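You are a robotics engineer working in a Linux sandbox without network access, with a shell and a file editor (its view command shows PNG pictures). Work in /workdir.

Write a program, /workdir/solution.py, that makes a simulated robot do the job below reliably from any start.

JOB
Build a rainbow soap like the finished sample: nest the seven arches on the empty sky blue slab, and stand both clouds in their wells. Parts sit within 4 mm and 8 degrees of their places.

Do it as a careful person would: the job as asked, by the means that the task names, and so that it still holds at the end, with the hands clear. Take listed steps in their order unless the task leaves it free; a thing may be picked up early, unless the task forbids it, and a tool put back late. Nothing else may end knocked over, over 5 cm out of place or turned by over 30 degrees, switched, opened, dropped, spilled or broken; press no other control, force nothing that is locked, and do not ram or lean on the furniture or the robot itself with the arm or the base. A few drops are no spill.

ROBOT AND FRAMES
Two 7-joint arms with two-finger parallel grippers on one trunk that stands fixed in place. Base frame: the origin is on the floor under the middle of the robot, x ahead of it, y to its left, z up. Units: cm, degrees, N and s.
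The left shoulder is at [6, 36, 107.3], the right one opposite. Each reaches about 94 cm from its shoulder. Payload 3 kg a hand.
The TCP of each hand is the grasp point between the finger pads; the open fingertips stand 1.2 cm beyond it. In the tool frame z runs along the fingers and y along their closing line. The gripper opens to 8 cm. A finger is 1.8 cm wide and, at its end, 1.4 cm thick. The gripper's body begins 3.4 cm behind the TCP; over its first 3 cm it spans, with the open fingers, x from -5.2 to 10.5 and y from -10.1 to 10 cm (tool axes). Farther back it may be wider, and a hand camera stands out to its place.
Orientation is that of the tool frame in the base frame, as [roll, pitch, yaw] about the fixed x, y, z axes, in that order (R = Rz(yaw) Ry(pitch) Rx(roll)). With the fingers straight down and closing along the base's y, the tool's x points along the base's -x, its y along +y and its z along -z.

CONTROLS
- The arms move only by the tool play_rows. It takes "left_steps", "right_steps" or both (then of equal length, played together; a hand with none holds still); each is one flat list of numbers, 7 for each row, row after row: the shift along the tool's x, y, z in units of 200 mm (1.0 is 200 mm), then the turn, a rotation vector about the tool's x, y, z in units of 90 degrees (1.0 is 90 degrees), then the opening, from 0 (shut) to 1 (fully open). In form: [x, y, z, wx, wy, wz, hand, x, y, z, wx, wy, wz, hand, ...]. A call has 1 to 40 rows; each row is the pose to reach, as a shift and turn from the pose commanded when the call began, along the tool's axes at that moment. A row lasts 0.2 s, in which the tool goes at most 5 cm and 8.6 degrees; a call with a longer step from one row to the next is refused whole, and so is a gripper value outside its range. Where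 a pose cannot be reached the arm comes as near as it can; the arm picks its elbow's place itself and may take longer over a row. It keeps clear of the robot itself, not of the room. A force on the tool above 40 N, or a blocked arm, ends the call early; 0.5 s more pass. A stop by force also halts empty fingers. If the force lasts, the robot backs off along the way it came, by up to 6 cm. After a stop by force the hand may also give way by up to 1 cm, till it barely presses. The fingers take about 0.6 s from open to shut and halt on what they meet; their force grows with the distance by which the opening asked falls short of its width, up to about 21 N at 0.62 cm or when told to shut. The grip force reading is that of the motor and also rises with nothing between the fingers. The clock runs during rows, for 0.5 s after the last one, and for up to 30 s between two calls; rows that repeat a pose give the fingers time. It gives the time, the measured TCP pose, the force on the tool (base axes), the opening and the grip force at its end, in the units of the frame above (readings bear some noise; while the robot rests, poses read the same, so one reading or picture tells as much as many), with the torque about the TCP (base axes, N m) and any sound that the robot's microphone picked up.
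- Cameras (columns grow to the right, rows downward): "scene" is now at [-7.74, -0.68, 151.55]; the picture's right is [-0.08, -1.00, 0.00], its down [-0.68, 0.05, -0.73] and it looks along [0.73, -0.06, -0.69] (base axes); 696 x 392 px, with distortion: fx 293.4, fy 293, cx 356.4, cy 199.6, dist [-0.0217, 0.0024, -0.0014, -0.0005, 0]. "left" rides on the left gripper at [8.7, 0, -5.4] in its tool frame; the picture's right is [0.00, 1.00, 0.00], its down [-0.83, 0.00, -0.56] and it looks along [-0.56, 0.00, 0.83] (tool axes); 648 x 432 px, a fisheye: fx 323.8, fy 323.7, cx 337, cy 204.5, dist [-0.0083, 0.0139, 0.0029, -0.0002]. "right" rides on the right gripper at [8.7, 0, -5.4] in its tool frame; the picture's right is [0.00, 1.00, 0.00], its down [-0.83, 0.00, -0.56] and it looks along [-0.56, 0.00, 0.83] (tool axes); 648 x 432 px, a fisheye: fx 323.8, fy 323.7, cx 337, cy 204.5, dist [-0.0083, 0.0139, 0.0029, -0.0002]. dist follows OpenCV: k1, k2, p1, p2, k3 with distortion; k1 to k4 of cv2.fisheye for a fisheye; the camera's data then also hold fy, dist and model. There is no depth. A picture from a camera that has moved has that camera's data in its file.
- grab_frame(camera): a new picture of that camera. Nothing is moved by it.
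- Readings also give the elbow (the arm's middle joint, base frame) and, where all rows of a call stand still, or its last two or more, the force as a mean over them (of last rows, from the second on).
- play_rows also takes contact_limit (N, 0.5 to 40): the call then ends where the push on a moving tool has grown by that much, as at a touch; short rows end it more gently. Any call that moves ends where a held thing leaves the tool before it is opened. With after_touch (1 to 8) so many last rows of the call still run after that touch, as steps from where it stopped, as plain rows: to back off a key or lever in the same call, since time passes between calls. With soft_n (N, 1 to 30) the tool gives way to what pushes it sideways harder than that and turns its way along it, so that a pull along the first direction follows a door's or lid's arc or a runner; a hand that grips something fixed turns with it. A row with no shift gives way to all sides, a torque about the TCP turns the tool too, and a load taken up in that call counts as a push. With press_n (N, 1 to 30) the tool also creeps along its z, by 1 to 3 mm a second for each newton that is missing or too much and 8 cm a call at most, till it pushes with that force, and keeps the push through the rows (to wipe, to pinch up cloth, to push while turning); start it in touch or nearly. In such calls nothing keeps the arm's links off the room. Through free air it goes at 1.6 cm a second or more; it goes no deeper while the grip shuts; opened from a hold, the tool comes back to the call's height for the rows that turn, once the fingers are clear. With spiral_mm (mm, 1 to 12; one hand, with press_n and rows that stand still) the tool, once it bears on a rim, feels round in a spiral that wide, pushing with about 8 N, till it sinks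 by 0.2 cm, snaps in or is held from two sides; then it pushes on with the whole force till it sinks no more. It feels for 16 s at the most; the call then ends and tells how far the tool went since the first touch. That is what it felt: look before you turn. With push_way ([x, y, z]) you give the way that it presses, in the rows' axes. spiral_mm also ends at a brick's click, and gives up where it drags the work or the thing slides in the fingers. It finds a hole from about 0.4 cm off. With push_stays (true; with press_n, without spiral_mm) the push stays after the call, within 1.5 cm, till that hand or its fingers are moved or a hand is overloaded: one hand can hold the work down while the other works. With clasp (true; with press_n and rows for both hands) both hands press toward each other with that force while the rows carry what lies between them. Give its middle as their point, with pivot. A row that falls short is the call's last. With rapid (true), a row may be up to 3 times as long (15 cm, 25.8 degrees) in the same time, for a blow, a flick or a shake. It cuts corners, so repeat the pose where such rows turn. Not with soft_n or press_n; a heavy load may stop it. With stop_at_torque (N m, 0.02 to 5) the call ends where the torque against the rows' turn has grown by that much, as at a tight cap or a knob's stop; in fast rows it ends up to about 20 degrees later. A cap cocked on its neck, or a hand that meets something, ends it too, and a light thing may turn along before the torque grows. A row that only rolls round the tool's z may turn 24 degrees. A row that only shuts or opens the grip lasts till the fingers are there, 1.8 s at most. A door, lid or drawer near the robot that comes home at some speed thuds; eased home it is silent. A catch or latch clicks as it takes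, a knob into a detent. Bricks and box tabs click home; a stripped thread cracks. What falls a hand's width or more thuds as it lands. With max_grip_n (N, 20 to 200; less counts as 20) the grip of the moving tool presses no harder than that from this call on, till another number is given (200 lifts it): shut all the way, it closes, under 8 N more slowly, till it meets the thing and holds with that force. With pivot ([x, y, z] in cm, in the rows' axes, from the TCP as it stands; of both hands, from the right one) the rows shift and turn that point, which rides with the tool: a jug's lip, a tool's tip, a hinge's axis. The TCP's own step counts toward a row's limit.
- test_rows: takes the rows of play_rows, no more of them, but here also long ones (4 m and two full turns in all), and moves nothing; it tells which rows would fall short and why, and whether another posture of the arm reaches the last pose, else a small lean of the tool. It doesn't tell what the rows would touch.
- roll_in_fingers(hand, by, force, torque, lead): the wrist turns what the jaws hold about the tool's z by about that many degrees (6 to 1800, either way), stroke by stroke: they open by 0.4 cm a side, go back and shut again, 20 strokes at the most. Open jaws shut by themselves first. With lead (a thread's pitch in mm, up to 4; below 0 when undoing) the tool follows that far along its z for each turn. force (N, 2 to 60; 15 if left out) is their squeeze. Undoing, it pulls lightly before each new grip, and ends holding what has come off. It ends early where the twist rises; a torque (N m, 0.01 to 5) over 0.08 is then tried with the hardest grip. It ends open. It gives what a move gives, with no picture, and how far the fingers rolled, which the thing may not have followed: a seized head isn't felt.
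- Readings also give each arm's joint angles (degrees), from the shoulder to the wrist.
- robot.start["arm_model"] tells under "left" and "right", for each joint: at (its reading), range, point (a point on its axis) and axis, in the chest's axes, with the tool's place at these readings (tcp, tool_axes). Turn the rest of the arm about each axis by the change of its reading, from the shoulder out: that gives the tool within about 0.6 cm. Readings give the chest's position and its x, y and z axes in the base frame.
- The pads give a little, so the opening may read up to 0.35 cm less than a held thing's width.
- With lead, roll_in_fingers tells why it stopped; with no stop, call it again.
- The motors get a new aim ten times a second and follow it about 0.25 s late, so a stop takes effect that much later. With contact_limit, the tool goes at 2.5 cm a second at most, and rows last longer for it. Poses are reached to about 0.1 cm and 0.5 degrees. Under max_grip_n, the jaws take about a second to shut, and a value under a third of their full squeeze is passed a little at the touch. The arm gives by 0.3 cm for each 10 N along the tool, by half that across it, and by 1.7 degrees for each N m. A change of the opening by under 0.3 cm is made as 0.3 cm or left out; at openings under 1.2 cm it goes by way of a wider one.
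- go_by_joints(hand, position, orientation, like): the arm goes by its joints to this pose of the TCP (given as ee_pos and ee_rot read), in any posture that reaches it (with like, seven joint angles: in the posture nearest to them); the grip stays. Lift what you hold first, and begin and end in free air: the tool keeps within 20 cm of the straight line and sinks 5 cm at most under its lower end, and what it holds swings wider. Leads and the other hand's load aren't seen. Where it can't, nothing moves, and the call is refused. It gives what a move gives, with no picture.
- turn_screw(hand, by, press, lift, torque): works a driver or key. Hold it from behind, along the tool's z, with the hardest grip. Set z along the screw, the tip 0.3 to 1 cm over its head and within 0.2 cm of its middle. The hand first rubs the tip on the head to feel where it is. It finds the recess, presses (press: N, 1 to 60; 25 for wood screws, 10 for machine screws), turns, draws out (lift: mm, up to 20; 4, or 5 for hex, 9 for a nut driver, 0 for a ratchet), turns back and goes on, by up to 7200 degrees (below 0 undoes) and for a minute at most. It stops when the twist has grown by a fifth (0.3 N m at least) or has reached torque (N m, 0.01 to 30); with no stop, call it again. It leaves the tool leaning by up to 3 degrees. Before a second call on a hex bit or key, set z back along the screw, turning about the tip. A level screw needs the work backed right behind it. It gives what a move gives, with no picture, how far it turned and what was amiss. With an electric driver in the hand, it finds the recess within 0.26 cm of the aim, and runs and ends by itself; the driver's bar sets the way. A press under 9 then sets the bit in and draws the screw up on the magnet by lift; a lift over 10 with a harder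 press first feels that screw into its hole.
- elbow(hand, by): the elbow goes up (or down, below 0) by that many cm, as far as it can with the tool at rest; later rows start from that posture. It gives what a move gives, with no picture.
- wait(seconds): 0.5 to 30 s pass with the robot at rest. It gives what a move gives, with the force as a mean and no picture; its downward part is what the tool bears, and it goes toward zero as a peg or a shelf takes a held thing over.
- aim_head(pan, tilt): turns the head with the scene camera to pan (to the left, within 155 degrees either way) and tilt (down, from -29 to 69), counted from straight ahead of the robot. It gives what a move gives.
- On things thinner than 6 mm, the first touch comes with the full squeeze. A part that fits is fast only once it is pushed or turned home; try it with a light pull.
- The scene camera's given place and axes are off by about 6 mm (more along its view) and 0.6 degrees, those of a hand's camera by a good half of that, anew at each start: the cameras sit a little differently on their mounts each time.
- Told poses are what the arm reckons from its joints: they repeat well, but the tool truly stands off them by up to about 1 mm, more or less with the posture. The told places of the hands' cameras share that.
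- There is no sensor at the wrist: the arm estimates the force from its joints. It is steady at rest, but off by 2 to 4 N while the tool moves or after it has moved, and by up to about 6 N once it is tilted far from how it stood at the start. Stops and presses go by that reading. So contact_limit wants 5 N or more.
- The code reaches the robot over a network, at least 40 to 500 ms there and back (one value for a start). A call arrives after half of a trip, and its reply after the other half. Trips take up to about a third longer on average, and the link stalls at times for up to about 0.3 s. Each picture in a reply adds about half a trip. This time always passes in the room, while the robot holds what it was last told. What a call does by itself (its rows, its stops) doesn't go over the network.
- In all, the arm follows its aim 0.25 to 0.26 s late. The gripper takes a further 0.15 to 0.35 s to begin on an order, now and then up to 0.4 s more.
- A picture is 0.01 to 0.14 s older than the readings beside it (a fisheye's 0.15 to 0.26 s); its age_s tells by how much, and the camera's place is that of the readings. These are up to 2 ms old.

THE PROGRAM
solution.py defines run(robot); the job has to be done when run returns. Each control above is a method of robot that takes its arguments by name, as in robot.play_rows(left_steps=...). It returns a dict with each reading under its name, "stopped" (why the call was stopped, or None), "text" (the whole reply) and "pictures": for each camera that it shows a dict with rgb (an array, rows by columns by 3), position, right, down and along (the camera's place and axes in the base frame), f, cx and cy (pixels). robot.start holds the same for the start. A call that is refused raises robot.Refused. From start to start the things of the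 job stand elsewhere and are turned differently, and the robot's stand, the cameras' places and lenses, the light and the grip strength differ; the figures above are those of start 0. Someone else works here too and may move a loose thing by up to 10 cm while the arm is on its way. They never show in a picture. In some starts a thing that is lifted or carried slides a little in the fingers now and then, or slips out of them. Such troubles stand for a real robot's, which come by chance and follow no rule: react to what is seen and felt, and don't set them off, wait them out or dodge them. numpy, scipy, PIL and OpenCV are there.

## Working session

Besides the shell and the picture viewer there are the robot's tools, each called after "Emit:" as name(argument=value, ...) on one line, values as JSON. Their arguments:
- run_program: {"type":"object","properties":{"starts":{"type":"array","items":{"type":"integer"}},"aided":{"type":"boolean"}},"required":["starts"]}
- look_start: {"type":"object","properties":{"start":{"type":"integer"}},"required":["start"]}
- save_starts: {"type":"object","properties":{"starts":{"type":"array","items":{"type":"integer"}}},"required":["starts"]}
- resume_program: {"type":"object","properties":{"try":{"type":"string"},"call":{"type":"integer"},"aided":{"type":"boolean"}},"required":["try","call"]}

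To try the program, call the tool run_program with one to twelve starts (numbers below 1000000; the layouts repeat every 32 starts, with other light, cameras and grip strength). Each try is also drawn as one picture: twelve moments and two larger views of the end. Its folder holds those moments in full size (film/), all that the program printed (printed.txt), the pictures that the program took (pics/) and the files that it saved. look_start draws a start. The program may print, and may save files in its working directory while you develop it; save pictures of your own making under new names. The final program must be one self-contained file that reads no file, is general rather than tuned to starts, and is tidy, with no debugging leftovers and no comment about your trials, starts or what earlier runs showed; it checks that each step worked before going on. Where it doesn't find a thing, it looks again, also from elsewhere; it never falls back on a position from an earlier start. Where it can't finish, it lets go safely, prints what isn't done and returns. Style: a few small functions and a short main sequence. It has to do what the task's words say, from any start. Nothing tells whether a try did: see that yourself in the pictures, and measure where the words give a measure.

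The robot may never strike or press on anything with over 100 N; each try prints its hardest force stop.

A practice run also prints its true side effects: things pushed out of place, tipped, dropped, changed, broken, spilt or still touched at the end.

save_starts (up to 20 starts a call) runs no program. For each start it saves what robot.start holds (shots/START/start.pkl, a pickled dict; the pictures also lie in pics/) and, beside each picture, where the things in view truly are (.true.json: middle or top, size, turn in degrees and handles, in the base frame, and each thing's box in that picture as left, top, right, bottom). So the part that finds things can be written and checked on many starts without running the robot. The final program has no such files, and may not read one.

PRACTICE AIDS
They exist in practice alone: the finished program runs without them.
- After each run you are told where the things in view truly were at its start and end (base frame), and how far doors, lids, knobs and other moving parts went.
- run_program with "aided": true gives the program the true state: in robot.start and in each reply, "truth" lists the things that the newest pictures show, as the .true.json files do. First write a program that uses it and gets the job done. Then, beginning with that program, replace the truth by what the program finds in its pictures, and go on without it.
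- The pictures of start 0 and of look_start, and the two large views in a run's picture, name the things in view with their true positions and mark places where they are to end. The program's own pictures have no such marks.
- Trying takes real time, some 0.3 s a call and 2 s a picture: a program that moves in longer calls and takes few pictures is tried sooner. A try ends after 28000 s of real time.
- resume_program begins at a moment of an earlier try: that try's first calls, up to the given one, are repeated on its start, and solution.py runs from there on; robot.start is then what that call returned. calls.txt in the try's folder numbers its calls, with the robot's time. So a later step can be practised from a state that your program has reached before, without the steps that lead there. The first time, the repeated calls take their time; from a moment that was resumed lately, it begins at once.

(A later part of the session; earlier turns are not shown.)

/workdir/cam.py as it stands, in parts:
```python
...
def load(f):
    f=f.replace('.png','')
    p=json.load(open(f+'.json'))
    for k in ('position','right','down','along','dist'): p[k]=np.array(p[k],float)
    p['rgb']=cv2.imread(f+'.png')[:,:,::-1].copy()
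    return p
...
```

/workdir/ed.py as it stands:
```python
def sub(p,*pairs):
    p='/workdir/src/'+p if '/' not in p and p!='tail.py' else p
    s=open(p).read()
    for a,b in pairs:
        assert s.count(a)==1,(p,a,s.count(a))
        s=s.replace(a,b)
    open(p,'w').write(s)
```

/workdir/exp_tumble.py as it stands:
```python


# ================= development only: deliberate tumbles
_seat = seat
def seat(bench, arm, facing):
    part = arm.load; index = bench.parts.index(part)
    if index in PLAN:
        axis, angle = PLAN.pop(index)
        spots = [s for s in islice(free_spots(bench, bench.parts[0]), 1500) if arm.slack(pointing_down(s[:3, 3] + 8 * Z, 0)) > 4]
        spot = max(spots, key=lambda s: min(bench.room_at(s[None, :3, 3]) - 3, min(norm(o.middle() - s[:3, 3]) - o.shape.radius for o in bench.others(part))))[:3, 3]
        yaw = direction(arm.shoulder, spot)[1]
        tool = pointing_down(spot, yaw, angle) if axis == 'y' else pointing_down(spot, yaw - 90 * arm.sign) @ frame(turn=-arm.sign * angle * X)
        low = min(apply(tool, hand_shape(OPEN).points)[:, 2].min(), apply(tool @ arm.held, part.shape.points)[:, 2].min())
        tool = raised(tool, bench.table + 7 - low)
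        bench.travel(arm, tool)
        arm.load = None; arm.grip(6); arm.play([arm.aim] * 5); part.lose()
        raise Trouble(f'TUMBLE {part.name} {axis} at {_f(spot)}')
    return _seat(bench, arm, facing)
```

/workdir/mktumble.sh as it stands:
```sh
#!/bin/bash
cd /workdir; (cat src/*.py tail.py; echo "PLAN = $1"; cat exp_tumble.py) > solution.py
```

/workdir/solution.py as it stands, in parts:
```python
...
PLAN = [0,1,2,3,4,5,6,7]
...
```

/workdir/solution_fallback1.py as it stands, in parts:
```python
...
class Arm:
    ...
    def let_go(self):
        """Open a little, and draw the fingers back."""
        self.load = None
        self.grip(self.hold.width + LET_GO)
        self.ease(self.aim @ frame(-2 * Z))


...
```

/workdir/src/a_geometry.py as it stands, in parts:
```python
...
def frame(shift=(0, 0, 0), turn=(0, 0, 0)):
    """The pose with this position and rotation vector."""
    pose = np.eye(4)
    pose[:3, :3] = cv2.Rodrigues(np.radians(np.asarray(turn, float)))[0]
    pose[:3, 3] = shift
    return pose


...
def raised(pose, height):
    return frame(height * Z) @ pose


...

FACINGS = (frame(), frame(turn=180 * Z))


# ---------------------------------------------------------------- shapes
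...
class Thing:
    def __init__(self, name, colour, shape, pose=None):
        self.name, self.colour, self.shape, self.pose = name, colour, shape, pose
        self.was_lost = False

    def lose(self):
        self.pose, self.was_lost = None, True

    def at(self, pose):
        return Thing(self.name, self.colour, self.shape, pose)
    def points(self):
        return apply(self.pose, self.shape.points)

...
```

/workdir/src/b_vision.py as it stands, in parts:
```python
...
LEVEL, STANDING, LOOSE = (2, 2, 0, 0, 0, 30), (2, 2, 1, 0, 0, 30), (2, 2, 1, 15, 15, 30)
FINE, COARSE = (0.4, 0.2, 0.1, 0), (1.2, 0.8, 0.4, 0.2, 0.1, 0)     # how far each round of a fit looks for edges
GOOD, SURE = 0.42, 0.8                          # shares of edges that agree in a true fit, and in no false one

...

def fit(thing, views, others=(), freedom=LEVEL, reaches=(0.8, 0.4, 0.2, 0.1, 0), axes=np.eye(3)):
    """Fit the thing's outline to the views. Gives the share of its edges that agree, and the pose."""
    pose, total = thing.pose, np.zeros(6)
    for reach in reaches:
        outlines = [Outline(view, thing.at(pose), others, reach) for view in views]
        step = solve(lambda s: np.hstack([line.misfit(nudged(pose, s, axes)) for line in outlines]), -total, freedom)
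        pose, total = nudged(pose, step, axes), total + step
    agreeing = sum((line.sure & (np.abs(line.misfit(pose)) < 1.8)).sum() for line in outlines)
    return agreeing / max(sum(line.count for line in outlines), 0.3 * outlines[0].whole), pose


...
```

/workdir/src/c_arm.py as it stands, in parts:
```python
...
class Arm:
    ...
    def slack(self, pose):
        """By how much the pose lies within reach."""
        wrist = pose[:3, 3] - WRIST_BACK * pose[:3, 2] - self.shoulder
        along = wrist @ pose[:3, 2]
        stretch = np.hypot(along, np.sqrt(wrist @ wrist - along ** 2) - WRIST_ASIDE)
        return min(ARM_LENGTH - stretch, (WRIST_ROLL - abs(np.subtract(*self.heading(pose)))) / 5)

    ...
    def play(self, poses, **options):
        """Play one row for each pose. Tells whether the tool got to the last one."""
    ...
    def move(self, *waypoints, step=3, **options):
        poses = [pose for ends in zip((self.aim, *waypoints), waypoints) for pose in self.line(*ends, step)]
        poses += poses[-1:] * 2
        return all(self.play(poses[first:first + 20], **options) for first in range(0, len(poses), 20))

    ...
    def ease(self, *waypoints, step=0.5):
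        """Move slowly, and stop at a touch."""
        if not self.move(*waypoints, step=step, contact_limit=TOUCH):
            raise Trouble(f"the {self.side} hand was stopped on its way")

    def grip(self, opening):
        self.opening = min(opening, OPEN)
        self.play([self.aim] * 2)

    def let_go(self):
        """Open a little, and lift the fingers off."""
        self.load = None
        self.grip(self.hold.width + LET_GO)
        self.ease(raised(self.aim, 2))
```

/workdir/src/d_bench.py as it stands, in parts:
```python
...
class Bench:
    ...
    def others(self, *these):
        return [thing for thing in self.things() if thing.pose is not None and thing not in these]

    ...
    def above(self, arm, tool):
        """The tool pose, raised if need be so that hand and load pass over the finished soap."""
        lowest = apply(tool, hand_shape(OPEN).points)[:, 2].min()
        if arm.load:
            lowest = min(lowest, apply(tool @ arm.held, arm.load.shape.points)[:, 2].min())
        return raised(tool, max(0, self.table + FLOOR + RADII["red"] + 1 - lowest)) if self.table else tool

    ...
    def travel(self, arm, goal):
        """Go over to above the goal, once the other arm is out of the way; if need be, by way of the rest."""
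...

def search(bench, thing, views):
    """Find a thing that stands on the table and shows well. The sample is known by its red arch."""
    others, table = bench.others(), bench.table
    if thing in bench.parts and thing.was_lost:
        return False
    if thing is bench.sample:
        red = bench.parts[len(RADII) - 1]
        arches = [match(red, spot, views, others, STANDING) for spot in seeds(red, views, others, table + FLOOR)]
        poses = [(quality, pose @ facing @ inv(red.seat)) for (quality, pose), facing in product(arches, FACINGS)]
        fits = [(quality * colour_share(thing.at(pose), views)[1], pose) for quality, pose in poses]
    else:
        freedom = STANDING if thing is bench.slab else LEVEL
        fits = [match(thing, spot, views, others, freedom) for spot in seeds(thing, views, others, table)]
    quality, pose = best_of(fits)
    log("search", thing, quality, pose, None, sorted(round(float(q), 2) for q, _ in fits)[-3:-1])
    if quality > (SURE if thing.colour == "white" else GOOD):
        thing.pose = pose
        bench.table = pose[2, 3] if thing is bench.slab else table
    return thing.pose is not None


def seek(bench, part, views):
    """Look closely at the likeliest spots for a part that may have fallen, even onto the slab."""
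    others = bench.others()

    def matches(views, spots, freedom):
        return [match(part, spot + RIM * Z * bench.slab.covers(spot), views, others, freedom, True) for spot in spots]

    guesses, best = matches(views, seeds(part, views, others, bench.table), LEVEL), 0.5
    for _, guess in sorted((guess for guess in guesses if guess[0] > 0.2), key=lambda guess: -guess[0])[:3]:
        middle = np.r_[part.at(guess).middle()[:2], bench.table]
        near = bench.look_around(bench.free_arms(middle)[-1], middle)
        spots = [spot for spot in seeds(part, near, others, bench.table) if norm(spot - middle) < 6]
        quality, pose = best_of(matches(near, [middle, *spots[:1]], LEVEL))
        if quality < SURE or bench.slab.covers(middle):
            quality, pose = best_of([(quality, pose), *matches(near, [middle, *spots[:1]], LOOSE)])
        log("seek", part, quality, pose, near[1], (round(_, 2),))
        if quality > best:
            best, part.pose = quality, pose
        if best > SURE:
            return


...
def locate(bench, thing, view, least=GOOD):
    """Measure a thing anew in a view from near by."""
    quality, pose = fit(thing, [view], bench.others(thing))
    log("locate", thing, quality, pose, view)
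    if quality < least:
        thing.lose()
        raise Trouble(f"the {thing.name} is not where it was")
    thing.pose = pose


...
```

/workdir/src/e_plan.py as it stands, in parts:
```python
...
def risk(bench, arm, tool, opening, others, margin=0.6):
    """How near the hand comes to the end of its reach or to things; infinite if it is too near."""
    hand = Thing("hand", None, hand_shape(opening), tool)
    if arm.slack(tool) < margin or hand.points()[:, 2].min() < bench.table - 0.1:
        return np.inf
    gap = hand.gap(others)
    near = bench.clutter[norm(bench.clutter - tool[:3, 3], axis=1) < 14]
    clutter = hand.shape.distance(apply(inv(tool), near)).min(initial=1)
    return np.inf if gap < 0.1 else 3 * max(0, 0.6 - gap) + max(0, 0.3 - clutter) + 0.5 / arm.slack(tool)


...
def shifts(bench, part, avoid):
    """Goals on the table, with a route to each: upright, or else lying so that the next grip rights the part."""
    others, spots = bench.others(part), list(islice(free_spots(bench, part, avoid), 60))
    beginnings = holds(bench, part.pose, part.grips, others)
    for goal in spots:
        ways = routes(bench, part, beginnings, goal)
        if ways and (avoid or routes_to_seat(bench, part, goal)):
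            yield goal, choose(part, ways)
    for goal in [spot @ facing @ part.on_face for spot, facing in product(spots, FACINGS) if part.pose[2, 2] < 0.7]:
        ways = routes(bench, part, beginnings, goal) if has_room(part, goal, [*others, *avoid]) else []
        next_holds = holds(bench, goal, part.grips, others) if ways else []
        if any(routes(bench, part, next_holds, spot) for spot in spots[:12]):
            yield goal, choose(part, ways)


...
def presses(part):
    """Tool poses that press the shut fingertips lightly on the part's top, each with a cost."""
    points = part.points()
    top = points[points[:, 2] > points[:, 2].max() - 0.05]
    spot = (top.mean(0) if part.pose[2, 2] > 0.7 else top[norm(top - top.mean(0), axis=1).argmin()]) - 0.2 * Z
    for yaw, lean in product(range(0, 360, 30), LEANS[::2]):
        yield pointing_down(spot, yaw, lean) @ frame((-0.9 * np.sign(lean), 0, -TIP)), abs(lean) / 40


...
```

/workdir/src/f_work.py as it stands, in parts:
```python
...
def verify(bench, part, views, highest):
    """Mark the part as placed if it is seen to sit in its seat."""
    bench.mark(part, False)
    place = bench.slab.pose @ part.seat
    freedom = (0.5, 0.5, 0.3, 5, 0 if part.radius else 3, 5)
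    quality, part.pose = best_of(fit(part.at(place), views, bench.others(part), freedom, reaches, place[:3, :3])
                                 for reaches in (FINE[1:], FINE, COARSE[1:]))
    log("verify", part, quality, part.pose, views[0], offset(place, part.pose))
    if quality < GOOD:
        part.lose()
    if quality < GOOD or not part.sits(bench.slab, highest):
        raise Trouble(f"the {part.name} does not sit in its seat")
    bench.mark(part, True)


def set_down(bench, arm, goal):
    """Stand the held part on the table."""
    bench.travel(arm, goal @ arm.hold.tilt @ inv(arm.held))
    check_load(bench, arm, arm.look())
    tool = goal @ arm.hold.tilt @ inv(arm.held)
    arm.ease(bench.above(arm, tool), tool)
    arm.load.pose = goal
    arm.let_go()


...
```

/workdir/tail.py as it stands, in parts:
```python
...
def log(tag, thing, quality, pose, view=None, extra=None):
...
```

Emit:
run_program(starts=[4,5], aided=true)

```text
start 4: the program ran to its end; ended at 1579 s after 653 calls; force stops 1, the hardest at 40 N; side effects: none; picture: runs/031_start4/film.png
truly, at the start (base frame, cm): sky blue soap slab middle [74.6, 4.7, 77.1], turned -88.0 degrees; purple soap arch middle [72.6, -16.5, 76.7], turned -20.0 degrees; blue soap arch middle [66.2, 1.2, 77.0], turned 66.0 degrees; teal soap arch middle [66.5, -18.4, 77.4], turned -91.0 degrees; green soap arch middle [67.2, 11.6, 77.7], turned -84.0 degrees; yellow soap arch middle [58.8, -19.0, 78.0], turned 99.0 degrees; orange soap arch middle [58.8, -3.1, 78.4], turned -107.0 degrees; red soap arch middle [59.4, 23.6, 78.7], turned -80.0 degrees; soap cloud middle [73.4, -7.9, 77.3], turned 123.0 degrees; soap cloud middle [62.2, -11.4, 77.3], turned -21.0 degrees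; sample sign middle [66.1, 21.0, 77.1], turned -111.0 degrees; finished rainbow soap middle [75.2, 21.6, 79.4], turned -90.0 degrees; soap base cube middle [83.9, -11.0, 77.8], turned 5.0 degrees; soap base cube middle [85.0, -6.1, 77.8], turned -28.0 degrees
truly, at the end (base frame, cm): sky blue soap slab middle [73.2, 4.6, 77.1], turned -87.0 degrees; purple soap arch middle [74.5, 4.6, 78.1], turned 93.0 degrees; blue soap arch middle [74.4, 4.6, 78.4], turned 93.0 degrees; teal soap arch middle [74.4, 4.6, 78.8], turned -87.0 degrees; green soap arch middle [74.5, 4.6, 79.1], turned 93.0 degrees; yellow soap arch middle [74.5, 4.6, 79.4], turned 93.0 degrees; orange soap arch middle [74.5, 4.6, 79.8], turned -87.0 degrees; red soap arch middle [74.4, 4.6, 80.1], turned -88.0 degrees; soap cloud middle [71.2, 0.7, 78.7], turned 92.0 degrees; soap cloud middle [70.9, 8.2, 78.7], turned -88.0 degrees; sample sign middle [66.1, 21.0, 77.1], turned -111.0 degrees
142    STOP stopped in row 10 (left hand): the held thing left the tool; the commanded  [-0.60 0.00 0.30]
142 Trouble: the purple arch slipped out of the fingers.
244 Trouble: the purple arch needs another grip.
423    STOP stopped in row 19 (right hand): the force on the tool passed its limit at 4 [-0.60 -1.70 2.20]
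423 Trouble: the right hand was stopped on its way.
627    STOP stopped in row 3 (right hand): the held thing left the tool; the commanded  [-0.40 -1.70 -0.60]
627 Trouble: the teal arch slipped out of the fingers.
791 Trouble: LAID green arch.
903    TEXT right hand out of reach, approached as far as the arm can: row 12 (row 12: the arm is stretched; short by 0.1 cm and 4.0 degrees)
932    STOP stopped in row 13 (right hand): the held thing left the tool; the commanded [1.60 0.00 -0.90]
932 Trouble: the green arch slipped out of the fingers.
1054    STOP stopped in row 5 (right hand): the force on the tool changed by as much as  [-0.20 -1.10 -0.90]
1054 Trouble: the right hand was stopped on its way.
1139    STOP stopped in row 6 (right hand): the force on the tool changed by as much as  [1.10 -2.40 -0.40]
1139 Trouble: the right hand was stopped on its way.
1223    STOP stopped in row 6 (right hand): the force on the tool changed by as much as  [-0.20 -1.50 2.20]
1223 Trouble: the right hand was stopped on its way.
1329 Trouble: LAID cloud.
1579 cpu 138 elbow 105.29 [31, -36, -33, 144, -20, 69, 11, 2, -31, -7, 146, -4, 65, -2]

start 5: the program ran to its end; ended at 1193 s after 518 calls; force stops 0; side effects: none; picture: runs/031_start5/film.png
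truly, at the start (base frame, cm): sky blue soap slab middle [79.2, -8.5, 77.1], turned -85.0 degrees; purple soap arch middle [81.1, -20.6, 76.7], turned -106.0 degrees; blue soap arch middle [72.2, 3.3, 77.0], turned -111.0 degrees; teal soap arch middle [72.5, -25.4, 77.4], turned 127.0 degrees; green soap arch middle [63.4, 3.7, 77.7], turned -94.0 degrees; yellow soap arch middle [65.0, -26.5, 78.0], turned -98.0 degrees; orange soap arch middle [64.5, -14.6, 78.4], turned 84.0 degrees; red soap arch middle [62.5, 15.8, 78.7], turned -93.0 degrees; soap cloud middle [72.3, -18.6, 77.3], turned -14.0 degrees; soap cloud middle [65.8, -3.5, 77.3], turned 61.0 degrees; sample sign middle [69.3, 13.4, 77.1], turned -92.0 degrees; finished rainbow soap middle [80.3, 10.5, 79.4], turned -92.0 degrees; soap base cube middle [88.9, -21.0, 77.8], turned 5.0 degrees
truly, at the end (base frame, cm): sky blue soap slab middle [77.8, -8.8, 77.1], turned -86.0 degrees; purple soap arch middle [79.0, -8.7, 78.1], turned -86.0 degrees; blue soap arch middle [79.0, -8.7, 78.4], turned 94.0 degrees; teal soap arch middle [79.0, -8.7, 78.8], turned 94.0 degrees; green soap arch middle [79.0, -8.7, 79.1], turned 94.0 degrees; yellow soap arch middle [79.0, -8.7, 79.4], turned -86.0 degrees; orange soap arch middle [79.0, -8.7, 79.8], turned 94.0 degrees; red soap arch middle [79.0, -8.7, 80.1], turned -86.0 degrees; soap cloud middle [75.4, -5.3, 78.7], turned -86.0 degrees; soap cloud middle [75.9, -12.6, 78.7], turned -86.0 degrees
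88    STOP stopped in row 15 (right hand): the held thing left the tool; the commanded [-0.70 0.00 -0.80]
88 Trouble: the purple arch slipped out of the fingers.
289    TEXT right hand out of reach, approached as far as the arm can: row 7 (row 7: the arm is stretched; short by 0.3 cm and 4.0 degrees)
410    TEXT right hand out of reach, approached as far as the arm can: row 11 (row 11: the arm is stretched; short by 0.5 cm and 6.0 degrees)
532 Trouble: LAID green arch.
664    TEXT right hand out of reach, approached as far as the arm can: row 14 (row 14: the arm is stretched; short by 0.7 cm and 6.0 degrees)
704    STOP stopped in row 5 (right hand): the force on the tool changed by as much as  [0.80 0.40 1.70]
704 Trouble: the right hand was stopped on its way.
782    STOP stopped in row 6 (left hand): the force on the tool changed by as much as w [-1.70 2.50 0.30]
782 Trouble: the left hand was stopped on its way.
857    STOP stopped in row 6 (left hand): the force on the tool changed by as much as w [-1.40 -1.60 0.10]
857 Trouble: the left hand was stopped on its way.
977 Trouble: LAID cloud.
1193 cpu 103 elbow 105.8 [-12, -30, 5, 145, 3, 65, -8, -2, -31, -4, 145, -2, 65, -4]
```

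```bash
cd /workdir; grep -v "settle\|share" runs/031_start4/log.txt | cut -c1-165 | awk '$1>130 && $1<250 || $1>395 && $1<430 || $1>770 && $1<1480' | grep -v "verify\|routes"
```

```text
  134 taken purple arch q0.00 [57.01 5.89 76.06] 89.6 err [0.01 -0.01 0.06] -0.4 tilt 0 ('left', 2.63)
  139 load purple arch q0.48 [60.12 37.96 87.15] 90.1 err [-0.08 -0.04 0.05] 0.1 tilt 90 [-0.07 -0.00 0.10 0.00 -0.00 0.42] v13
  142 ##    STOP stopped in row 10 (left hand): the held thing left the tool; the commanded  [-0.60 0.00 0.30]
  142 ## Trouble: the purple arch slipped out of the fingers.
  186 seek purple arch q0.72 [62.66 36.09 77.46] 102.9 err [-0.04 0.09 0.06] 0.9 tilt 171 (np.float64(0.77),) v21
  186 shift purple arch q0.00 [56.30 6.00 77.76] 90.0 err [-5.70 -30.00 1.06] -12.0 tilt 171 (6.64, 'left', 192)
  206 locate purple arch q0.92 [62.75 36.07 77.46] 102.6 err [0.05 0.07 0.06] 0.6 tilt 171 v23
  210 locate purple arch q0.71 [62.80 36.15 77.46] 102.8 err [0.10 0.15 0.06] 0.8 tilt 171 v24
  215 taken purple arch q0.00 [62.80 36.14 77.46] 103.0 err [0.10 0.14 0.06] 1.0 tilt 171 ('left', 2.7)
  222 load purple arch q0.38 [56.37 6.02 85.38] 89.9 err [-0.03 0.12 -0.01] 8.9 tilt 90 [-0.10 -0.00 0.16 -0.00 0.00 -0.05] v25
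  232 shift purple arch q0.00 [57.00 6.00 76.06] 90.0 err [-0.10 0.10 -8.64] 9.0 tilt 90 (4.13, 'left', 82)
  244 locate purple arch q0.64 [56.36 6.01 77.76] -100.8 err [-0.05 -0.02 0.06] -1.8 tilt 90 v26
  244 ## Trouble: the purple arch needs another grip.
  406 locate blue arch q0.97 [66.88 -3.92 76.06] -45.0 err [-0.02 0.08 0.09] -0.0 tilt 0 v43
  410 locate blue arch q0.94 [66.90 -3.96 76.06] -44.9 err [-0.00 0.04 0.09] 0.1 tilt 0 v44
  415 taken blue arch q0.00 [66.86 -4.00 76.06] -45.1 err [-0.05 -0.01 0.09] -0.1 tilt 0 ('right', 3.37)
  418 load blue arch q0.90 [56.99 5.94 83.82] -0.1 err [-0.01 0.04 0.05] -0.1 tilt 0 [-0.01 0.00 -0.02 0.01 0.00 0.02] v45
  423 ##    STOP stopped in row 19 (right hand): the force on the tool passed its limit at 4 [-0.60 -1.70 2.20]
  423 ## Trouble: the right hand was stopped on its way.
  771 locate green arch q0.98 [58.93 5.98 76.06] -0.0 err [-0.07 0.08 0.05] -0.0 tilt 0 v89
  776 taken green arch q0.00 [59.00 5.98 76.06] 0.1 err [0.00 0.08 0.05] 0.1 tilt 0 ('right', 6.59)
  782 load green arch q0.10 [69.00 -16.21 87.19] -0.0 err [-0.00 -2.20 -0.01] -0.0 tilt 153 [-0.05 0.00 0.10 0.00 0.00 0.27] v90
  791 ## Trouble: LAID green arch.
  833 seek green arch q0.87 [68.54 -16.72 79.33] -0.6 err [0.01 0.07 -0.04] -0.6 tilt 171 (np.float64(0.87),) v98
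  860 shift green arch q0.00 [67.00 -19.69 77.76] 180.0 err [-1.80 -1.20 0.06] 0.0 tilt 171 (8.76, 'right', 192)
  874 locate green arch q0.94 [68.50 -16.74 79.33] 179.5 err [-0.04 0.05 -0.04] -0.5 tilt 171 v103
  878 locate green arch q0.86 [68.51 -16.79 79.33] -179.8 err [-0.03 0.01 -0.04] 0.2 tilt 171 v104
  883 taken green arch q0.00 [68.53 -16.79 79.33] -179.7 err [-0.01 0.01 -0.04] 0.3 tilt 171 ('right', 6.7)
  888 load green arch q0.41 [67.03 -19.77 85.46] 179.9 err [0.04 0.12 0.06] -0.1 tilt 90 [-0.05 0.00 -0.01 0.00 0.02 0.14] v105
  897 shift green arch q0.00 [63.00 6.00 76.06] 0.0 err [-4.00 24.20 -7.65] 0.0 tilt 90 (4.07, 'right', 82)
  903 ##    TEXT right hand out of reach, approached as far as the arm can: row 12 (row 12: the arm is stretched; short by 0.1 cm and 4.0 degrees)
  915 locate green arch q0.58 [66.99 -19.81 77.76] -0.1 err [-0.00 0.08 0.06] -0.1 tilt 90 v106
  918 locate green arch q0.57 [67.01 -19.79 77.76] -0.1 err [0.01 0.10 0.06] -0.1 tilt 90 v107
  923 taken green arch q0.00 [66.97 -19.79 77.76] -0.3 err [-0.03 0.10 0.06] -0.3 tilt 90 ('right', 6.55)
  928 load green arch q0.44 [63.02 6.13 84.11] -0.3 err [-0.07 0.08 0.07] -0.3 tilt 12 [-0.01 0.00 0.02 0.00 0.18 -0.20] v108
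  932 ##    STOP stopped in row 13 (right hand): the held thing left the tool; the commanded [1.60 0.00 -0.90]
  932 ## Trouble: the green arch slipped out of the fingers.
  975 seek green arch q0.78 [62.85 5.20 75.93] 176.5 err [-0.00 -0.02 -0.08] 0.5 tilt 0 (np.float64(0.82),) v116
 1004 locate green arch q0.98 [62.89 5.22 75.93] -3.3 err [0.03 0.00 -0.08] 0.7 tilt 0 v121
 1008 locate green arch q0.97 [62.92 5.20 75.93] -3.3 err [0.07 -0.02 -0.08] 0.7 tilt 0 v122
 1013 taken green arch q0.00 [62.92 5.16 75.93] -3.8 err [0.06 -0.05 -0.08] 0.2 tilt 0 ('left', 3.37)
 1017 load green arch q1.00 [75.23 4.66 83.83] -87.8 err [-0.06 -0.14 0.02] 0.2 tilt 2 [0.06 -0.00 -0.06 -0.23 0.00 0.28] v123
 1017 locate slab q0.95 [74.01 4.60 76.06] -87.8 err [-0.09 -0.10 0.06] 0.2 tilt 0 v123
 1021 load green arch q0.86 [75.18 4.56 79.60] -87.7 err [-0.01 -0.14 -0.01] 0.3 tilt 2 [-0.02 -0.00 0.01 -0.31 0.00 0.37] v124
 1021 locate slab q0.92 [74.01 4.63 76.06] -87.9 err [-0.09 -0.07 0.06] 0.1 tilt 0 v124
 1028 seated green arch q0.00 [75.08 4.63 77.44] -88.1 [-0.03 0.00 -0.01 0.03 -0.19 0.23]
 1032 locate slab q0.95 [73.81 4.65 76.06] -87.9 err [0.01 0.05 0.06] 0.1 tilt 0 v125
 1048 locate yellow arch q0.89 [58.82 -18.88 76.06] 98.6 err [0.02 0.12 0.08] -0.4 tilt 0 v126
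 1052 locate yellow arch q0.86 [58.84 -18.91 76.06] 98.7 err [0.04 0.09 0.08] -0.3 tilt 0 v127
 1054 ##    STOP stopped in row 5 (right hand): the force on the tool changed by as much as  [-0.20 -1.10 -0.90]
 1054 ## Trouble: the right hand was stopped on its way.
 1093 locate yellow arch q0.84 [58.76 -18.92 76.06] -80.6 err [-0.04 -0.02 0.08] 0.4 tilt 0 v133
 1096 locate yellow arch q0.80 [58.76 -18.95 76.06] -80.9 err [-0.04 -0.05 0.08] 0.1 tilt 0 v134
 1101 taken yellow arch q0.00 [58.83 -18.94 76.06] -80.8 err [0.04 -0.04 0.08] 0.2 tilt 0 ('left', 3.35)
 1105 load yellow arch q0.61 [75.05 4.63 83.62] -88.0 err [-0.07 -0.07 -0.06] 0.0 tilt 0 [-0.02 0.00 0.12 0.31 0.00 -0.16] v135
 1105 locate slab q0.89 [73.77 4.58 76.06] -87.9 err [-0.03 -0.02 0.06] 0.1 tilt 0 v135
 1109 load yellow arch q0.62 [74.99 4.69 79.66] -87.8 err [-0.02 -0.01 -0.02] 0.2 tilt 0 [0.01 0.00 -0.07 0.02 0.00 -0.01] v136
 1109 locate slab q0.94 [73.80 4.64 76.06] -88.0 err [0.00 0.04 0.06] 0.0 tilt 0 v136
 1116 seated yellow arch q0.00 [74.93 4.75 77.39] -87.7 [0.06 0.05 0.04 -0.10 0.10 -0.26]
 1120 locate slab q0.95 [73.69 4.63 76.06] -88.0 err [-0.01 0.03 0.06] -0.0 tilt 0 v137
 1133 locate orange arch q0.98 [58.76 -3.06 76.06] -107.3 err [-0.04 0.04 0.01] -0.3 tilt 0 v138
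 1136 locate orange arch q0.99 [58.76 -3.07 76.06] -107.2 err [-0.04 0.03 0.01] -0.2 tilt 0 v139
 1139 ##    STOP stopped in row 6 (right hand): the force on the tool changed by as much as  [1.10 -2.40 -0.40]
 1139 ## Trouble: the right hand was stopped on its way.
 1175 locate orange arch q1.00 [58.85 -3.23 76.06] -107.3 err [-0.05 -0.03 0.01] 0.7 tilt 0 v145
 1178 locate orange arch q0.97 [58.86 -3.23 76.06] -107.2 err [-0.04 -0.03 0.01] 0.8 tilt 0 v146
 1183 taken orange arch q0.00 [58.88 -3.24 76.06] -107.1 err [-0.01 -0.04 0.01] 0.9 tilt 0 ('left', 3.35)
 1186 load orange arch q0.96 [74.94 4.64 83.49] -88.1 err [0.04 -0.06 -0.06] -0.1 tilt 0 [-0.07 0.00 0.10 0.15 -0.00 -0.22] v147
 1186 locate slab q0.85 [73.71 4.61 76.06] -87.9 err [0.01 0.01 0.06] 0.1 tilt 0 v147
 1190 load orange arch q0.99 [74.80 4.63 79.81] -88.5 err [0.01 0.04 -0.04] -0.5 tilt 0 [0.01 -0.00 -0.04 -0.12 -0.00 -0.47] v148
 1190 locate slab q0.87 [73.70 4.65 76.06] -88.0 err [0.00 0.05 0.06] 0.0 tilt 0 v148
 1197 seated orange arch q0.00 [74.70 4.66 77.45] -88.0 [-0.04 -0.07 -0.02 -0.00 0.10 0.00]
 1201 locate slab q0.92 [73.48 4.63 76.06] -88.3 err [-0.02 0.03 0.06] -0.3 tilt 0 v149
 1217 locate red arch q0.90 [59.37 23.70 76.06] 99.9 err [-0.03 0.10 0.04] -0.1 tilt 0 v150
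 1220 locate red arch q0.94 [59.37 23.70 76.06] 100.0 err [-0.03 0.10 0.04] -0.0 tilt 0 v151
 1223 ##    STOP stopped in row 6 (right hand): the force on the tool changed by as much as  [-0.20 -1.50 2.20]
 1223 ## Trouble: the right hand was stopped on its way.
 1263 locate red arch q0.77 [59.35 23.72 76.06] -79.9 err [-0.05 0.12 0.04] 0.1 tilt 0 v157
 1266 locate red arch q0.75 [59.35 23.65 76.06] -79.7 err [-0.05 0.05 0.04] 0.3 tilt 0 v158
 1270 taken red arch q0.00 [59.30 23.64 76.06] -79.6 err [-0.10 0.04 0.04] 0.4 tilt 0 ('left', 3.34)
 1274 load red arch q1.00 [74.62 4.58 83.72] -88.9 err [0.00 -0.02 0.00] 0.1 tilt 1 [-0.06 0.00 0.05 0.53 0.00 -0.36] v159
 1274 locate slab q0.85 [73.46 4.63 76.06] -88.4 err [-0.04 0.03 0.06] -0.4 tilt 0 v159
 1278 load red arch q0.99 [74.66 4.64 79.60] -88.9 err [-0.06 -0.05 -0.02] 0.1 tilt 1 [0.00 0.00 0.01 0.46 0.00 -0.36] v160
 1278 locate slab q0.83 [73.47 4.64 76.06] -88.4 err [-0.03 0.04 0.06] -0.4 tilt 0 v160
 1288 seated red arch q0.00 [74.53 4.75 77.47] -88.5 [-0.03 -0.01 -0.05 0.00 -0.10 0.10]
 1292 locate slab q0.90 [73.33 4.71 76.06] -88.7 err [0.03 0.01 0.06] 0.3 tilt 0 v161
 1304 locate cloud q0.99 [62.18 -11.32 76.06] -21.5 err [-0.02 0.08 0.08] -0.5 tilt 0 v162
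 1308 locate cloud q0.99 [62.17 -11.32 76.06] -21.5 err [-0.03 0.08 0.08] -0.5 tilt 0 v163
 1314 taken cloud q0.00 [62.26 -11.36 76.06] -21.3 err [0.06 0.04 0.08] -0.3 tilt 0 ('right', 3.93)
 1320 load cloud q0.15 [61.06 1.87 87.88] 0.1 err [-0.04 0.64 0.20] 0.1 tilt 90 [-0.55 -0.00 0.25 3.50 0.08 0.17] v164
 1329 ## Trouble: LAID cloud.
 1383 seek cloud q0.76 [96.70 24.85 78.01] 14.5 err [23.57 31.64 0.03] 71.5 tilt 0 (np.float64(0.72),) v172
 1404 seek cloud q0.96 [61.01 1.17 76.76] 0.5 err [-0.08 -0.05 0.06] 0.5 tilt 90 (np.float64(0.7),) v175
 1422 shift cloud q0.00 [57.00 -0.00 76.06] 90.0 err [-4.10 0.10 0.68] -90.0 tilt 90 (3.03, 'right', 62)
 1434 locate cloud q0.99 [61.03 1.30 76.76] -0.0 err [-0.07 0.07 0.06] -0.0 tilt 90 v180
 1439 locate cloud q1.00 [61.07 1.34 76.76] -0.1 err [-0.03 0.11 0.06] -0.1 tilt 90 v181
 1444 taken cloud q0.00 [61.10 1.34 76.76] -0.2 err [-0.01 0.11 0.06] -0.2 tilt 90 ('right', 3.93)
 1451 load cloud q0.75 [56.80 -0.02 82.93] -90.1 err [-0.20 0.08 -0.96] -0.1 tilt 12 [-0.66 -0.00 0.81 -3.05 0.03 -0.10] v182
 1476 locate cloud q0.98 [57.21 -0.12 76.06] -89.8 err [0.01 -0.02 -0.02] 0.2 tilt 0 v183
```

```bash
cd /workdir; grep -v "settle\|share" runs/027_start10/log.txt | cut -c1-165 | awk '$1>715 && $1<1140' | grep -v "verify\|routes\|locate slab\|search teal" | grep -v "green\|yellow\|red a" | head -50; grep -v "settle\|share" runs/031_start5/log.txt | cut -c1-165 | awk '$1>520 && $1<690 || $1>970' | grep  "green\|cloud\|##" | grep -v "routes"
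```

```text
  737 seek teal arch q0.68 [66.07 -23.05 77.51] -136.0 err [-0.07 0.03 -0.18] -0.0 tilt 90 (np.float64(0.84),) v133
  755 shift teal arch q0.00 [63.00 -20.00 76.02] 45.0 err [-2.20 2.10 -0.32] 1.0 tilt 90 (4.18, 'right', 82)
  760 locate teal arch q0.41 [66.06 -23.12 77.51] 43.7 err [-0.08 -0.03 -0.18] -0.3 tilt 90 v138
  760 ## Trouble: the teal arch is not where it was.
  797 seek teal arch q0.70 [66.05 -23.05 77.55] -136.0 err [-0.09 0.03 -0.14] -0.0 tilt 90 (np.float64(0.83),) v146
  814 shift teal arch q0.00 [63.00 -20.00 76.02] 45.0 err [-2.20 2.10 -0.32] 1.0 tilt 90 (3.82, 'right', 82)
  820 locate teal arch q0.41 [66.06 -23.12 77.55] 43.9 err [-0.08 -0.04 -0.14] -0.1 tilt 90 v151
  820 ## Trouble: the teal arch is not where it was.
  856 seek teal arch q0.67 [66.03 -23.06 77.72] -135.9 err [-0.12 0.02 0.02] 0.1 tilt 90 (np.float64(0.83),) v159
  874 shift teal arch q0.00 [63.00 -20.00 76.02] 45.0 err [-2.20 2.10 -0.32] 1.0 tilt 90 (3.93, 'right', 82)
  880 locate teal arch q0.43 [66.07 -23.13 77.72] 43.7 err [-0.07 -0.04 0.02] -0.3 tilt 90 v164
  883 locate teal arch q0.42 [66.08 -23.13 77.72] 43.8 err [-0.06 -0.05 0.02] -0.2 tilt 90 v165
  887 taken teal arch q0.00 [66.06 -23.15 77.72] 44.1 err [-0.08 -0.07 0.02] 0.1 tilt 90 ('right', 5.26)
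  892 load teal arch q0.41 [62.90 -19.97 84.08] 45.0 err [-0.09 -0.07 0.01] 0.0 tilt 12 [-0.05 -0.00 0.01 0.00 0.04 -0.08] v166
  905 locate teal arch q0.94 [62.75 -19.89 76.02] 45.4 err [-0.05 -0.09 -0.02] -0.6 tilt 0 v167
  908 locate teal arch q0.74 [62.74 -19.87 76.02] 45.6 err [-0.06 -0.07 -0.02] -0.4 tilt 0 v168
  913 taken teal arch q0.00 [62.73 -19.87 76.02] 45.6 err [-0.07 -0.07 -0.02] -0.4 tilt 0 ('right', 3.35)
  915 load teal arch q1.00 [74.73 -10.76 83.66] 79.0 err [0.04 0.04 -0.08] 0.0 tilt 0 [-0.09 0.00 0.11 0.19 0.00 0.00] v169
  919 load teal arch q1.00 [74.70 -10.91 79.55] 79.0 err [-0.10 -0.01 -0.09] 0.0 tilt 0 [0.02 0.00 -0.02 0.23 0.00 -0.02] v170
  925 seated teal arch q0.00 [74.54 -10.82 77.33] 79.1 [0.05 0.08 0.04 -0.04 0.00 -0.09]
  988 locate orange arch q0.97 [57.39 -11.17 76.02] 124.7 err [-0.01 -0.07 -0.03] -0.3 tilt 0 v182
  990 locate orange arch q0.82 [57.36 -11.19 76.02] 125.0 err [-0.04 -0.09 -0.03] -0.0 tilt 0 v183
  994 taken orange arch q0.00 [57.34 -11.20 76.02] 124.9 err [-0.06 -0.10 -0.03] -0.1 tilt 0 ('right', 3.35)
 1004 ## Trouble: TUMBLE orange arch x at [67.00 -24.00 76.02].
 1014 search orange arch q0.94 [69.12 -23.47 76.02] 101.8 err [-0.08 0.03 -0.03] -0.2 tilt 0 [0.11, 0.28]
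 1036 locate orange arch q0.90 [69.12 -23.51 76.02] 101.8 err [-0.08 -0.01 -0.03] -0.2 tilt 0 v189
 1038 locate orange arch q0.90 [69.12 -23.57 76.02] 101.9 err [-0.08 -0.07 -0.03] -0.1 tilt 0 v190
 1042 taken orange arch q0.00 [69.08 -23.58 76.02] 102.2 err [-0.11 -0.08 -0.03] 0.2 tilt 0 ('right', 3.35)
 1045 load orange arch q1.00 [74.11 -10.58 83.60] 79.0 err [-0.10 -0.08 -0.05] 0.0 tilt 0 [-0.06 -0.00 0.10 -0.31 -0.00 -0.06] v191
 1048 load orange arch q0.99 [74.14 -10.69 79.55] 78.9 err [-0.06 0.01 -0.10] -0.1 tilt 0 [-0.01 -0.00 -0.00 -0.08 -0.00 -0.21] v192
 1054 seated orange arch q0.00 [73.91 -10.65 77.35] 79.2 [-0.01 0.05 0.04 -0.10 -0.10 -0.41]
 1101 locate cloud q1.00 [63.18 -3.98 76.02] -134.9 err [0.18 0.02 -0.06] 0.1 tilt 0 v199
 1104 locate cloud q0.98 [63.21 -3.99 76.02] -135.5 err [0.21 0.01 -0.06] -0.5 tilt 0 v200
 1109 taken cloud q0.00 [63.14 -4.05 76.02] -135.7 err [0.15 -0.05 -0.06] -0.7 tilt 0 ('left', 3.92)
 1120 ## Trouble: TUMBLE cloud y at [79.00 32.00 76.02].
 1128 search cloud q0.81 [76.45 32.16 76.02] 95.1 err [0.25 0.16 0.64] 7.1 tilt 90 [0.58, 0.76]
  523 load green arch q0.96 [75.06 31.64 87.30] -0.1 err [0.05 -0.05 0.01] -0.1 tilt 90 [-0.03 -0.00 0.07 0.00 0.02 0.00] v60
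  532 ## Trouble: LAID green arch.
  574 seek green arch q0.76 [75.00 31.75 77.59] -0.2 err [-0.01 -0.04 -0.11] -0.2 tilt 90 (np.float64(0.77),) v68
  600 shift green arch q0.00 [65.00 30.00 76.01] 45.0 err [-10.00 -0.10 0.00] 45.0 tilt 90 (3.55, 'left', 82)
  614 locate green arch q0.47 [74.98 31.77 77.59] -179.3 err [0.01 -0.01 -0.11] 0.7 tilt 90 v73
  617 locate green arch q0.47 [75.02 31.77 77.59] -179.7 err [0.03 -0.02 -0.11] 0.3 tilt 90 v74
  622 taken green arch q0.00 [74.99 31.76 77.59] -179.8 err [-0.00 -0.03 -0.11] 0.2 tilt 90 ('left', 6.6)
  628 load green arch q0.60 [65.00 30.03 84.06] -135.5 err [0.05 -0.14 0.01] -0.5 tilt 13 [-0.04 -0.00 -0.02 0.00 0.21 -0.34] v75
  652 locate green arch q0.97 [65.11 29.96 76.01] -134.3 err [0.01 -0.04 0.00] 0.7 tilt 0 v76
  656 locate green arch q0.92 [65.08 29.93 76.01] -134.3 err [-0.02 -0.07 0.00] 0.7 tilt 0 v77
  660 taken green arch q0.00 [65.12 29.90 76.01] -134.5 err [0.02 -0.10 0.00] 0.5 tilt 0 ('right', 3.37)
  664 ##    TEXT right hand out of reach, approached as far as the arm can: row 14 (row 14: the arm is stretched; short by 0.7 cm and 6.0 degrees)
  678 load green arch q0.98 [79.87 -8.59 83.58] -85.2 err [-0.03 -0.09 -0.03] -0.2 tilt 4 [-0.24 -0.00 0.10 -0.02 0.00 0.18] v78
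  682 load green arch q0.99 [79.79 -8.42 79.71] -85.2 err [-0.01 -0.12 0.00] -0.2 tilt 4 [0.00 -0.00 -0.03 0.05 0.00 0.12] v79
  688 seated green arch q0.00 [79.75 -8.44 77.44] -85.6 [-0.04 0.06 -0.08 -0.16 0.30 0.11]
  977 ## Trouble: LAID cloud.
 1030 seek cloud q0.98 [66.96 -16.63 76.71] -0.1 err [-0.04 0.05 0.01] -0.1 tilt 90 (np.float64(0.96),) v130
 1046 shift cloud q0.00 [63.00 -10.00 76.01] 90.0 err [-2.80 -6.50 0.04] 29.0 tilt 0 (3.98, 'right', 62)
 1052 locate cloud q0.98 [66.98 -16.61 76.71] -0.0 err [-0.02 0.06 0.01] -0.0 tilt 90 v135
 1057 locate cloud q0.99 [67.00 -16.56 76.71] -0.1 err [-0.01 0.11 0.01] -0.1 tilt 90 v136
 1061 taken cloud q0.00 [67.03 -16.56 76.71] -0.2 err [0.03 0.11 0.01] -0.2 tilt 90 ('right', 3.94)
 1068 load cloud q0.83 [63.15 -9.95 83.19] 90.1 err [0.08 0.04 -0.80] 0.1 tilt 12 [-0.48 0.00 0.57 -2.19 -0.04 0.14] v137
 1094 locate cloud q0.98 [63.00 -10.05 76.01] -90.6 err [0.00 -0.05 -0.06] -0.6 tilt 0 v138
 1097 locate cloud q1.00 [63.01 -10.05 76.01] -90.4 err [0.01 -0.05 -0.06] -0.4 tilt 0 v139
 1102 taken cloud q0.00 [63.01 -10.03 76.01] -90.8 err [0.01 -0.04 -0.06] -0.8 tilt 0 ('left', 3.94)
 1105 load cloud q0.97 [75.53 -5.24 83.86] -86.2 err [-0.08 -0.04 -0.02] -0.2 tilt 0 [0.03 -0.00 -0.09 0.44 -0.49 0.03] v140
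 1109 load cloud q0.98 [75.27 -5.34 79.65] -86.2 err [-0.13 -0.04 0.07] -0.2 tilt 0 [0.03 -0.00 -0.01 -0.09 -0.31 0.04] v141
 1118 seated cloud q0.00 [75.48 -5.20 77.49] -86.3 [-0.01 -0.05 -0.10 -0.17 -0.20 0.23]
 1122 verify cloud q0.97 [75.40 -5.23 77.52] -86.1 err [-0.18 -0.02 0.15] -0.1 tilt 0 [0.02 -0.15 0.12 -0.79 -0.35 -0.11] v142
 1136 locate cloud q1.00 [65.80 -3.52 76.01] -118.6 err [0.00 -0.02 0.04] 0.4 tilt 0 v143
 1140 locate cloud q0.99 [65.77 -3.54 76.01] -118.5 err [-0.03 -0.04 0.04] 0.5 tilt 0 v144
 1145 taken cloud q0.00 [65.78 -3.54 76.01] -118.7 err [-0.02 -0.03 0.04] 0.3 tilt 0 ('right', 3.91)
 1153 load cloud q1.00 [75.98 -12.56 83.83] 93.6 err [-0.01 0.05 -0.04] -0.4 tilt 0 [-0.06 0.00 -0.01 0.29 0.14 -0.12] v145
 1156 load cloud q0.98 [75.78 -12.53 79.71] 94.1 err [-0.05 0.07 0.04] 0.1 tilt 0 [0.08 -0.00 -0.02 -1.28 0.05 -0.07] v146
 1166 seated cloud q0.00 [75.94 -12.61 77.44] 94.2 [0.04 -0.02 -0.05 -0.11 -0.10 0.06]
 1169 verify cloud q1.00 [75.90 -12.63 77.41] -85.5 err [-0.00 -0.01 0.04] 0.5 tilt 0 [-0.01 0.04 0.01 0.27 -0.70 0.46] v147
 1186 verify cloud q0.93 [75.44 -5.29 77.36] -85.9 err [0.05 0.01 -0.02] 0.1 tilt 0 [0.02 0.06 -0.04 -0.59 -0.10 0.09] v148
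 1186 verify cloud q0.91 [75.95 -12.63 77.39] -85.3 err [0.05 -0.04 0.01] 0.7 tilt 0 [-0.02 0.06 -0.01 -0.09 0.59 0.71] v148
 1193 ## cpu 103 elbow 105.8 [-12, -30, 5, 145, 3, 65, -8, -2, -31, -4, 145, -2, 65, -4]
```

```bash
cd /workdir; cat > t.py <<'EOF'
from ed import sub
sub('c_arm.py',
('''        """Open a little, and lift the fingers off."""''','''        """Open a little, and draw the fingers back."""'''),
('self.ease(raised(self.aim, 2))','self.ease(self.aim @ DRAWN_BACK)'))
sub('a_geometry.py',
('''FACINGS = (frame(), frame(turn=180 * Z))
''','''FACINGS = (frame(), frame(turn=180 * Z))
DRAWN_BACK = frame(-2 * Z)
'''),
('''        self.was_lost = False

''','''        self.was_lost = False

    def upright(self):
        return self.pose[2, 2] > 0.7

'''))
sub('e_plan.py',
('''    if arm.slack(tool) < margin or hand.points()[:, 2].min() < bench.table - 0.1:
''','''    slack = min(arm.slack(tool), arm.slack(tool @ DRAWN_BACK))
    if slack < margin or hand.points()[:, 2].min() < bench.table - 0.1:
'''),
('0.5 / arm.slack(tool)','0.5 / slack'),
('if part.pose[2, 2] < 0.7]:','if not part.upright()]:'),
('if part.pose[2, 2] > 0.7 else','if part.upright() else'))
sub('d_bench.py',
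('''    if quality > (SURE if thing.colour == "white" else GOOD):''','''    if quality > convincing(thing):'''),
('''def search(bench, thing, views):''','''def convincing(thing):
    """The quality of fit at which a thing counts as found; much of the clutter is as white as a cloud."""
    return SURE if thing.colour == "white" else GOOD


def search(bench, thing, views):'''),
('bench.table), LEVEL), 0.5','bench.table), LEVEL), convincing(part)'),
('''    """Measure a thing anew in a view from near by."""
    quality, pose = fit(thing, [view], bench.others(thing))
    log("locate", thing, quality, pose, view)
    if quality < least:
''','''    """Measure a thing anew in a view from near by. A lying part shows fewer clear edges."""
    quality, pose = fit(thing, [view], bench.others(thing), LEVEL, WIDE if thing.upright() else FINE)
    log("locate", thing, quality, pose, view)
    if quality < least * (1 if thing.upright() else 0.6):
'''))
sub('b_vision.py',
('''FINE, COARSE = (0.4, 0.2, 0.1, 0), (1.2, 0.8, 0.4, 0.2, 0.1, 0)     # how far each round of a fit looks for edges
''','''# How far each round of a fit looks for edges.
FINE, WIDE, COARSE = (0.4, 0.2, 0.1, 0), (0.8, 0.4, 0.2, 0.1, 0), (1.2, 0.8, 0.4, 0.2, 0.1, 0)
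'''),
('reaches=(0.8, 0.4, 0.2, 0.1, 0), axes','reaches=WIDE, axes'))
sub('f_work.py',
('''    arm.ease(bench.above(arm, tool), tool)
    arm.load.pose = goal
''','''    arm.ease(bench.above(arm, tool), *(raised(tool, height) for height in (0.6, 0.4, 0.25, 0.15, 0.1, 0.05)))
    arm.load.pose = goal
'''),
('(FINE[1:], FINE, COARSE[1:])','(FINE[1:], FINE, WIDE)'))
sub('/workdir/exp_tumble.py',
('axis, angle = PLAN.pop(index)','axis, angle, height = PLAN.pop(index)'),
('bench.table + 7 - low','bench.table + height - low'),
('''        bench.travel(arm, tool)
        arm.load = None; arm.grip(6); arm.play([arm.aim] * 5); part.lose()''','''        bench.travel(arm, tool); arm.move(tool, step=1)
        arm.load = None; arm.grip(8); arm.play([arm.aim] * 5); arm.move(arm.aim @ frame(-5 * Z), step=1); part.lose()'''))
EOF
python3 t.py; ./mktumble.sh "{0:('x',60,7),1:('x',62,0.5),4:('x',55,0.5),5:('x',52,0.5),6:('x',50,0.5),8:('y',60,4)}"
```

```text
(no output)
```

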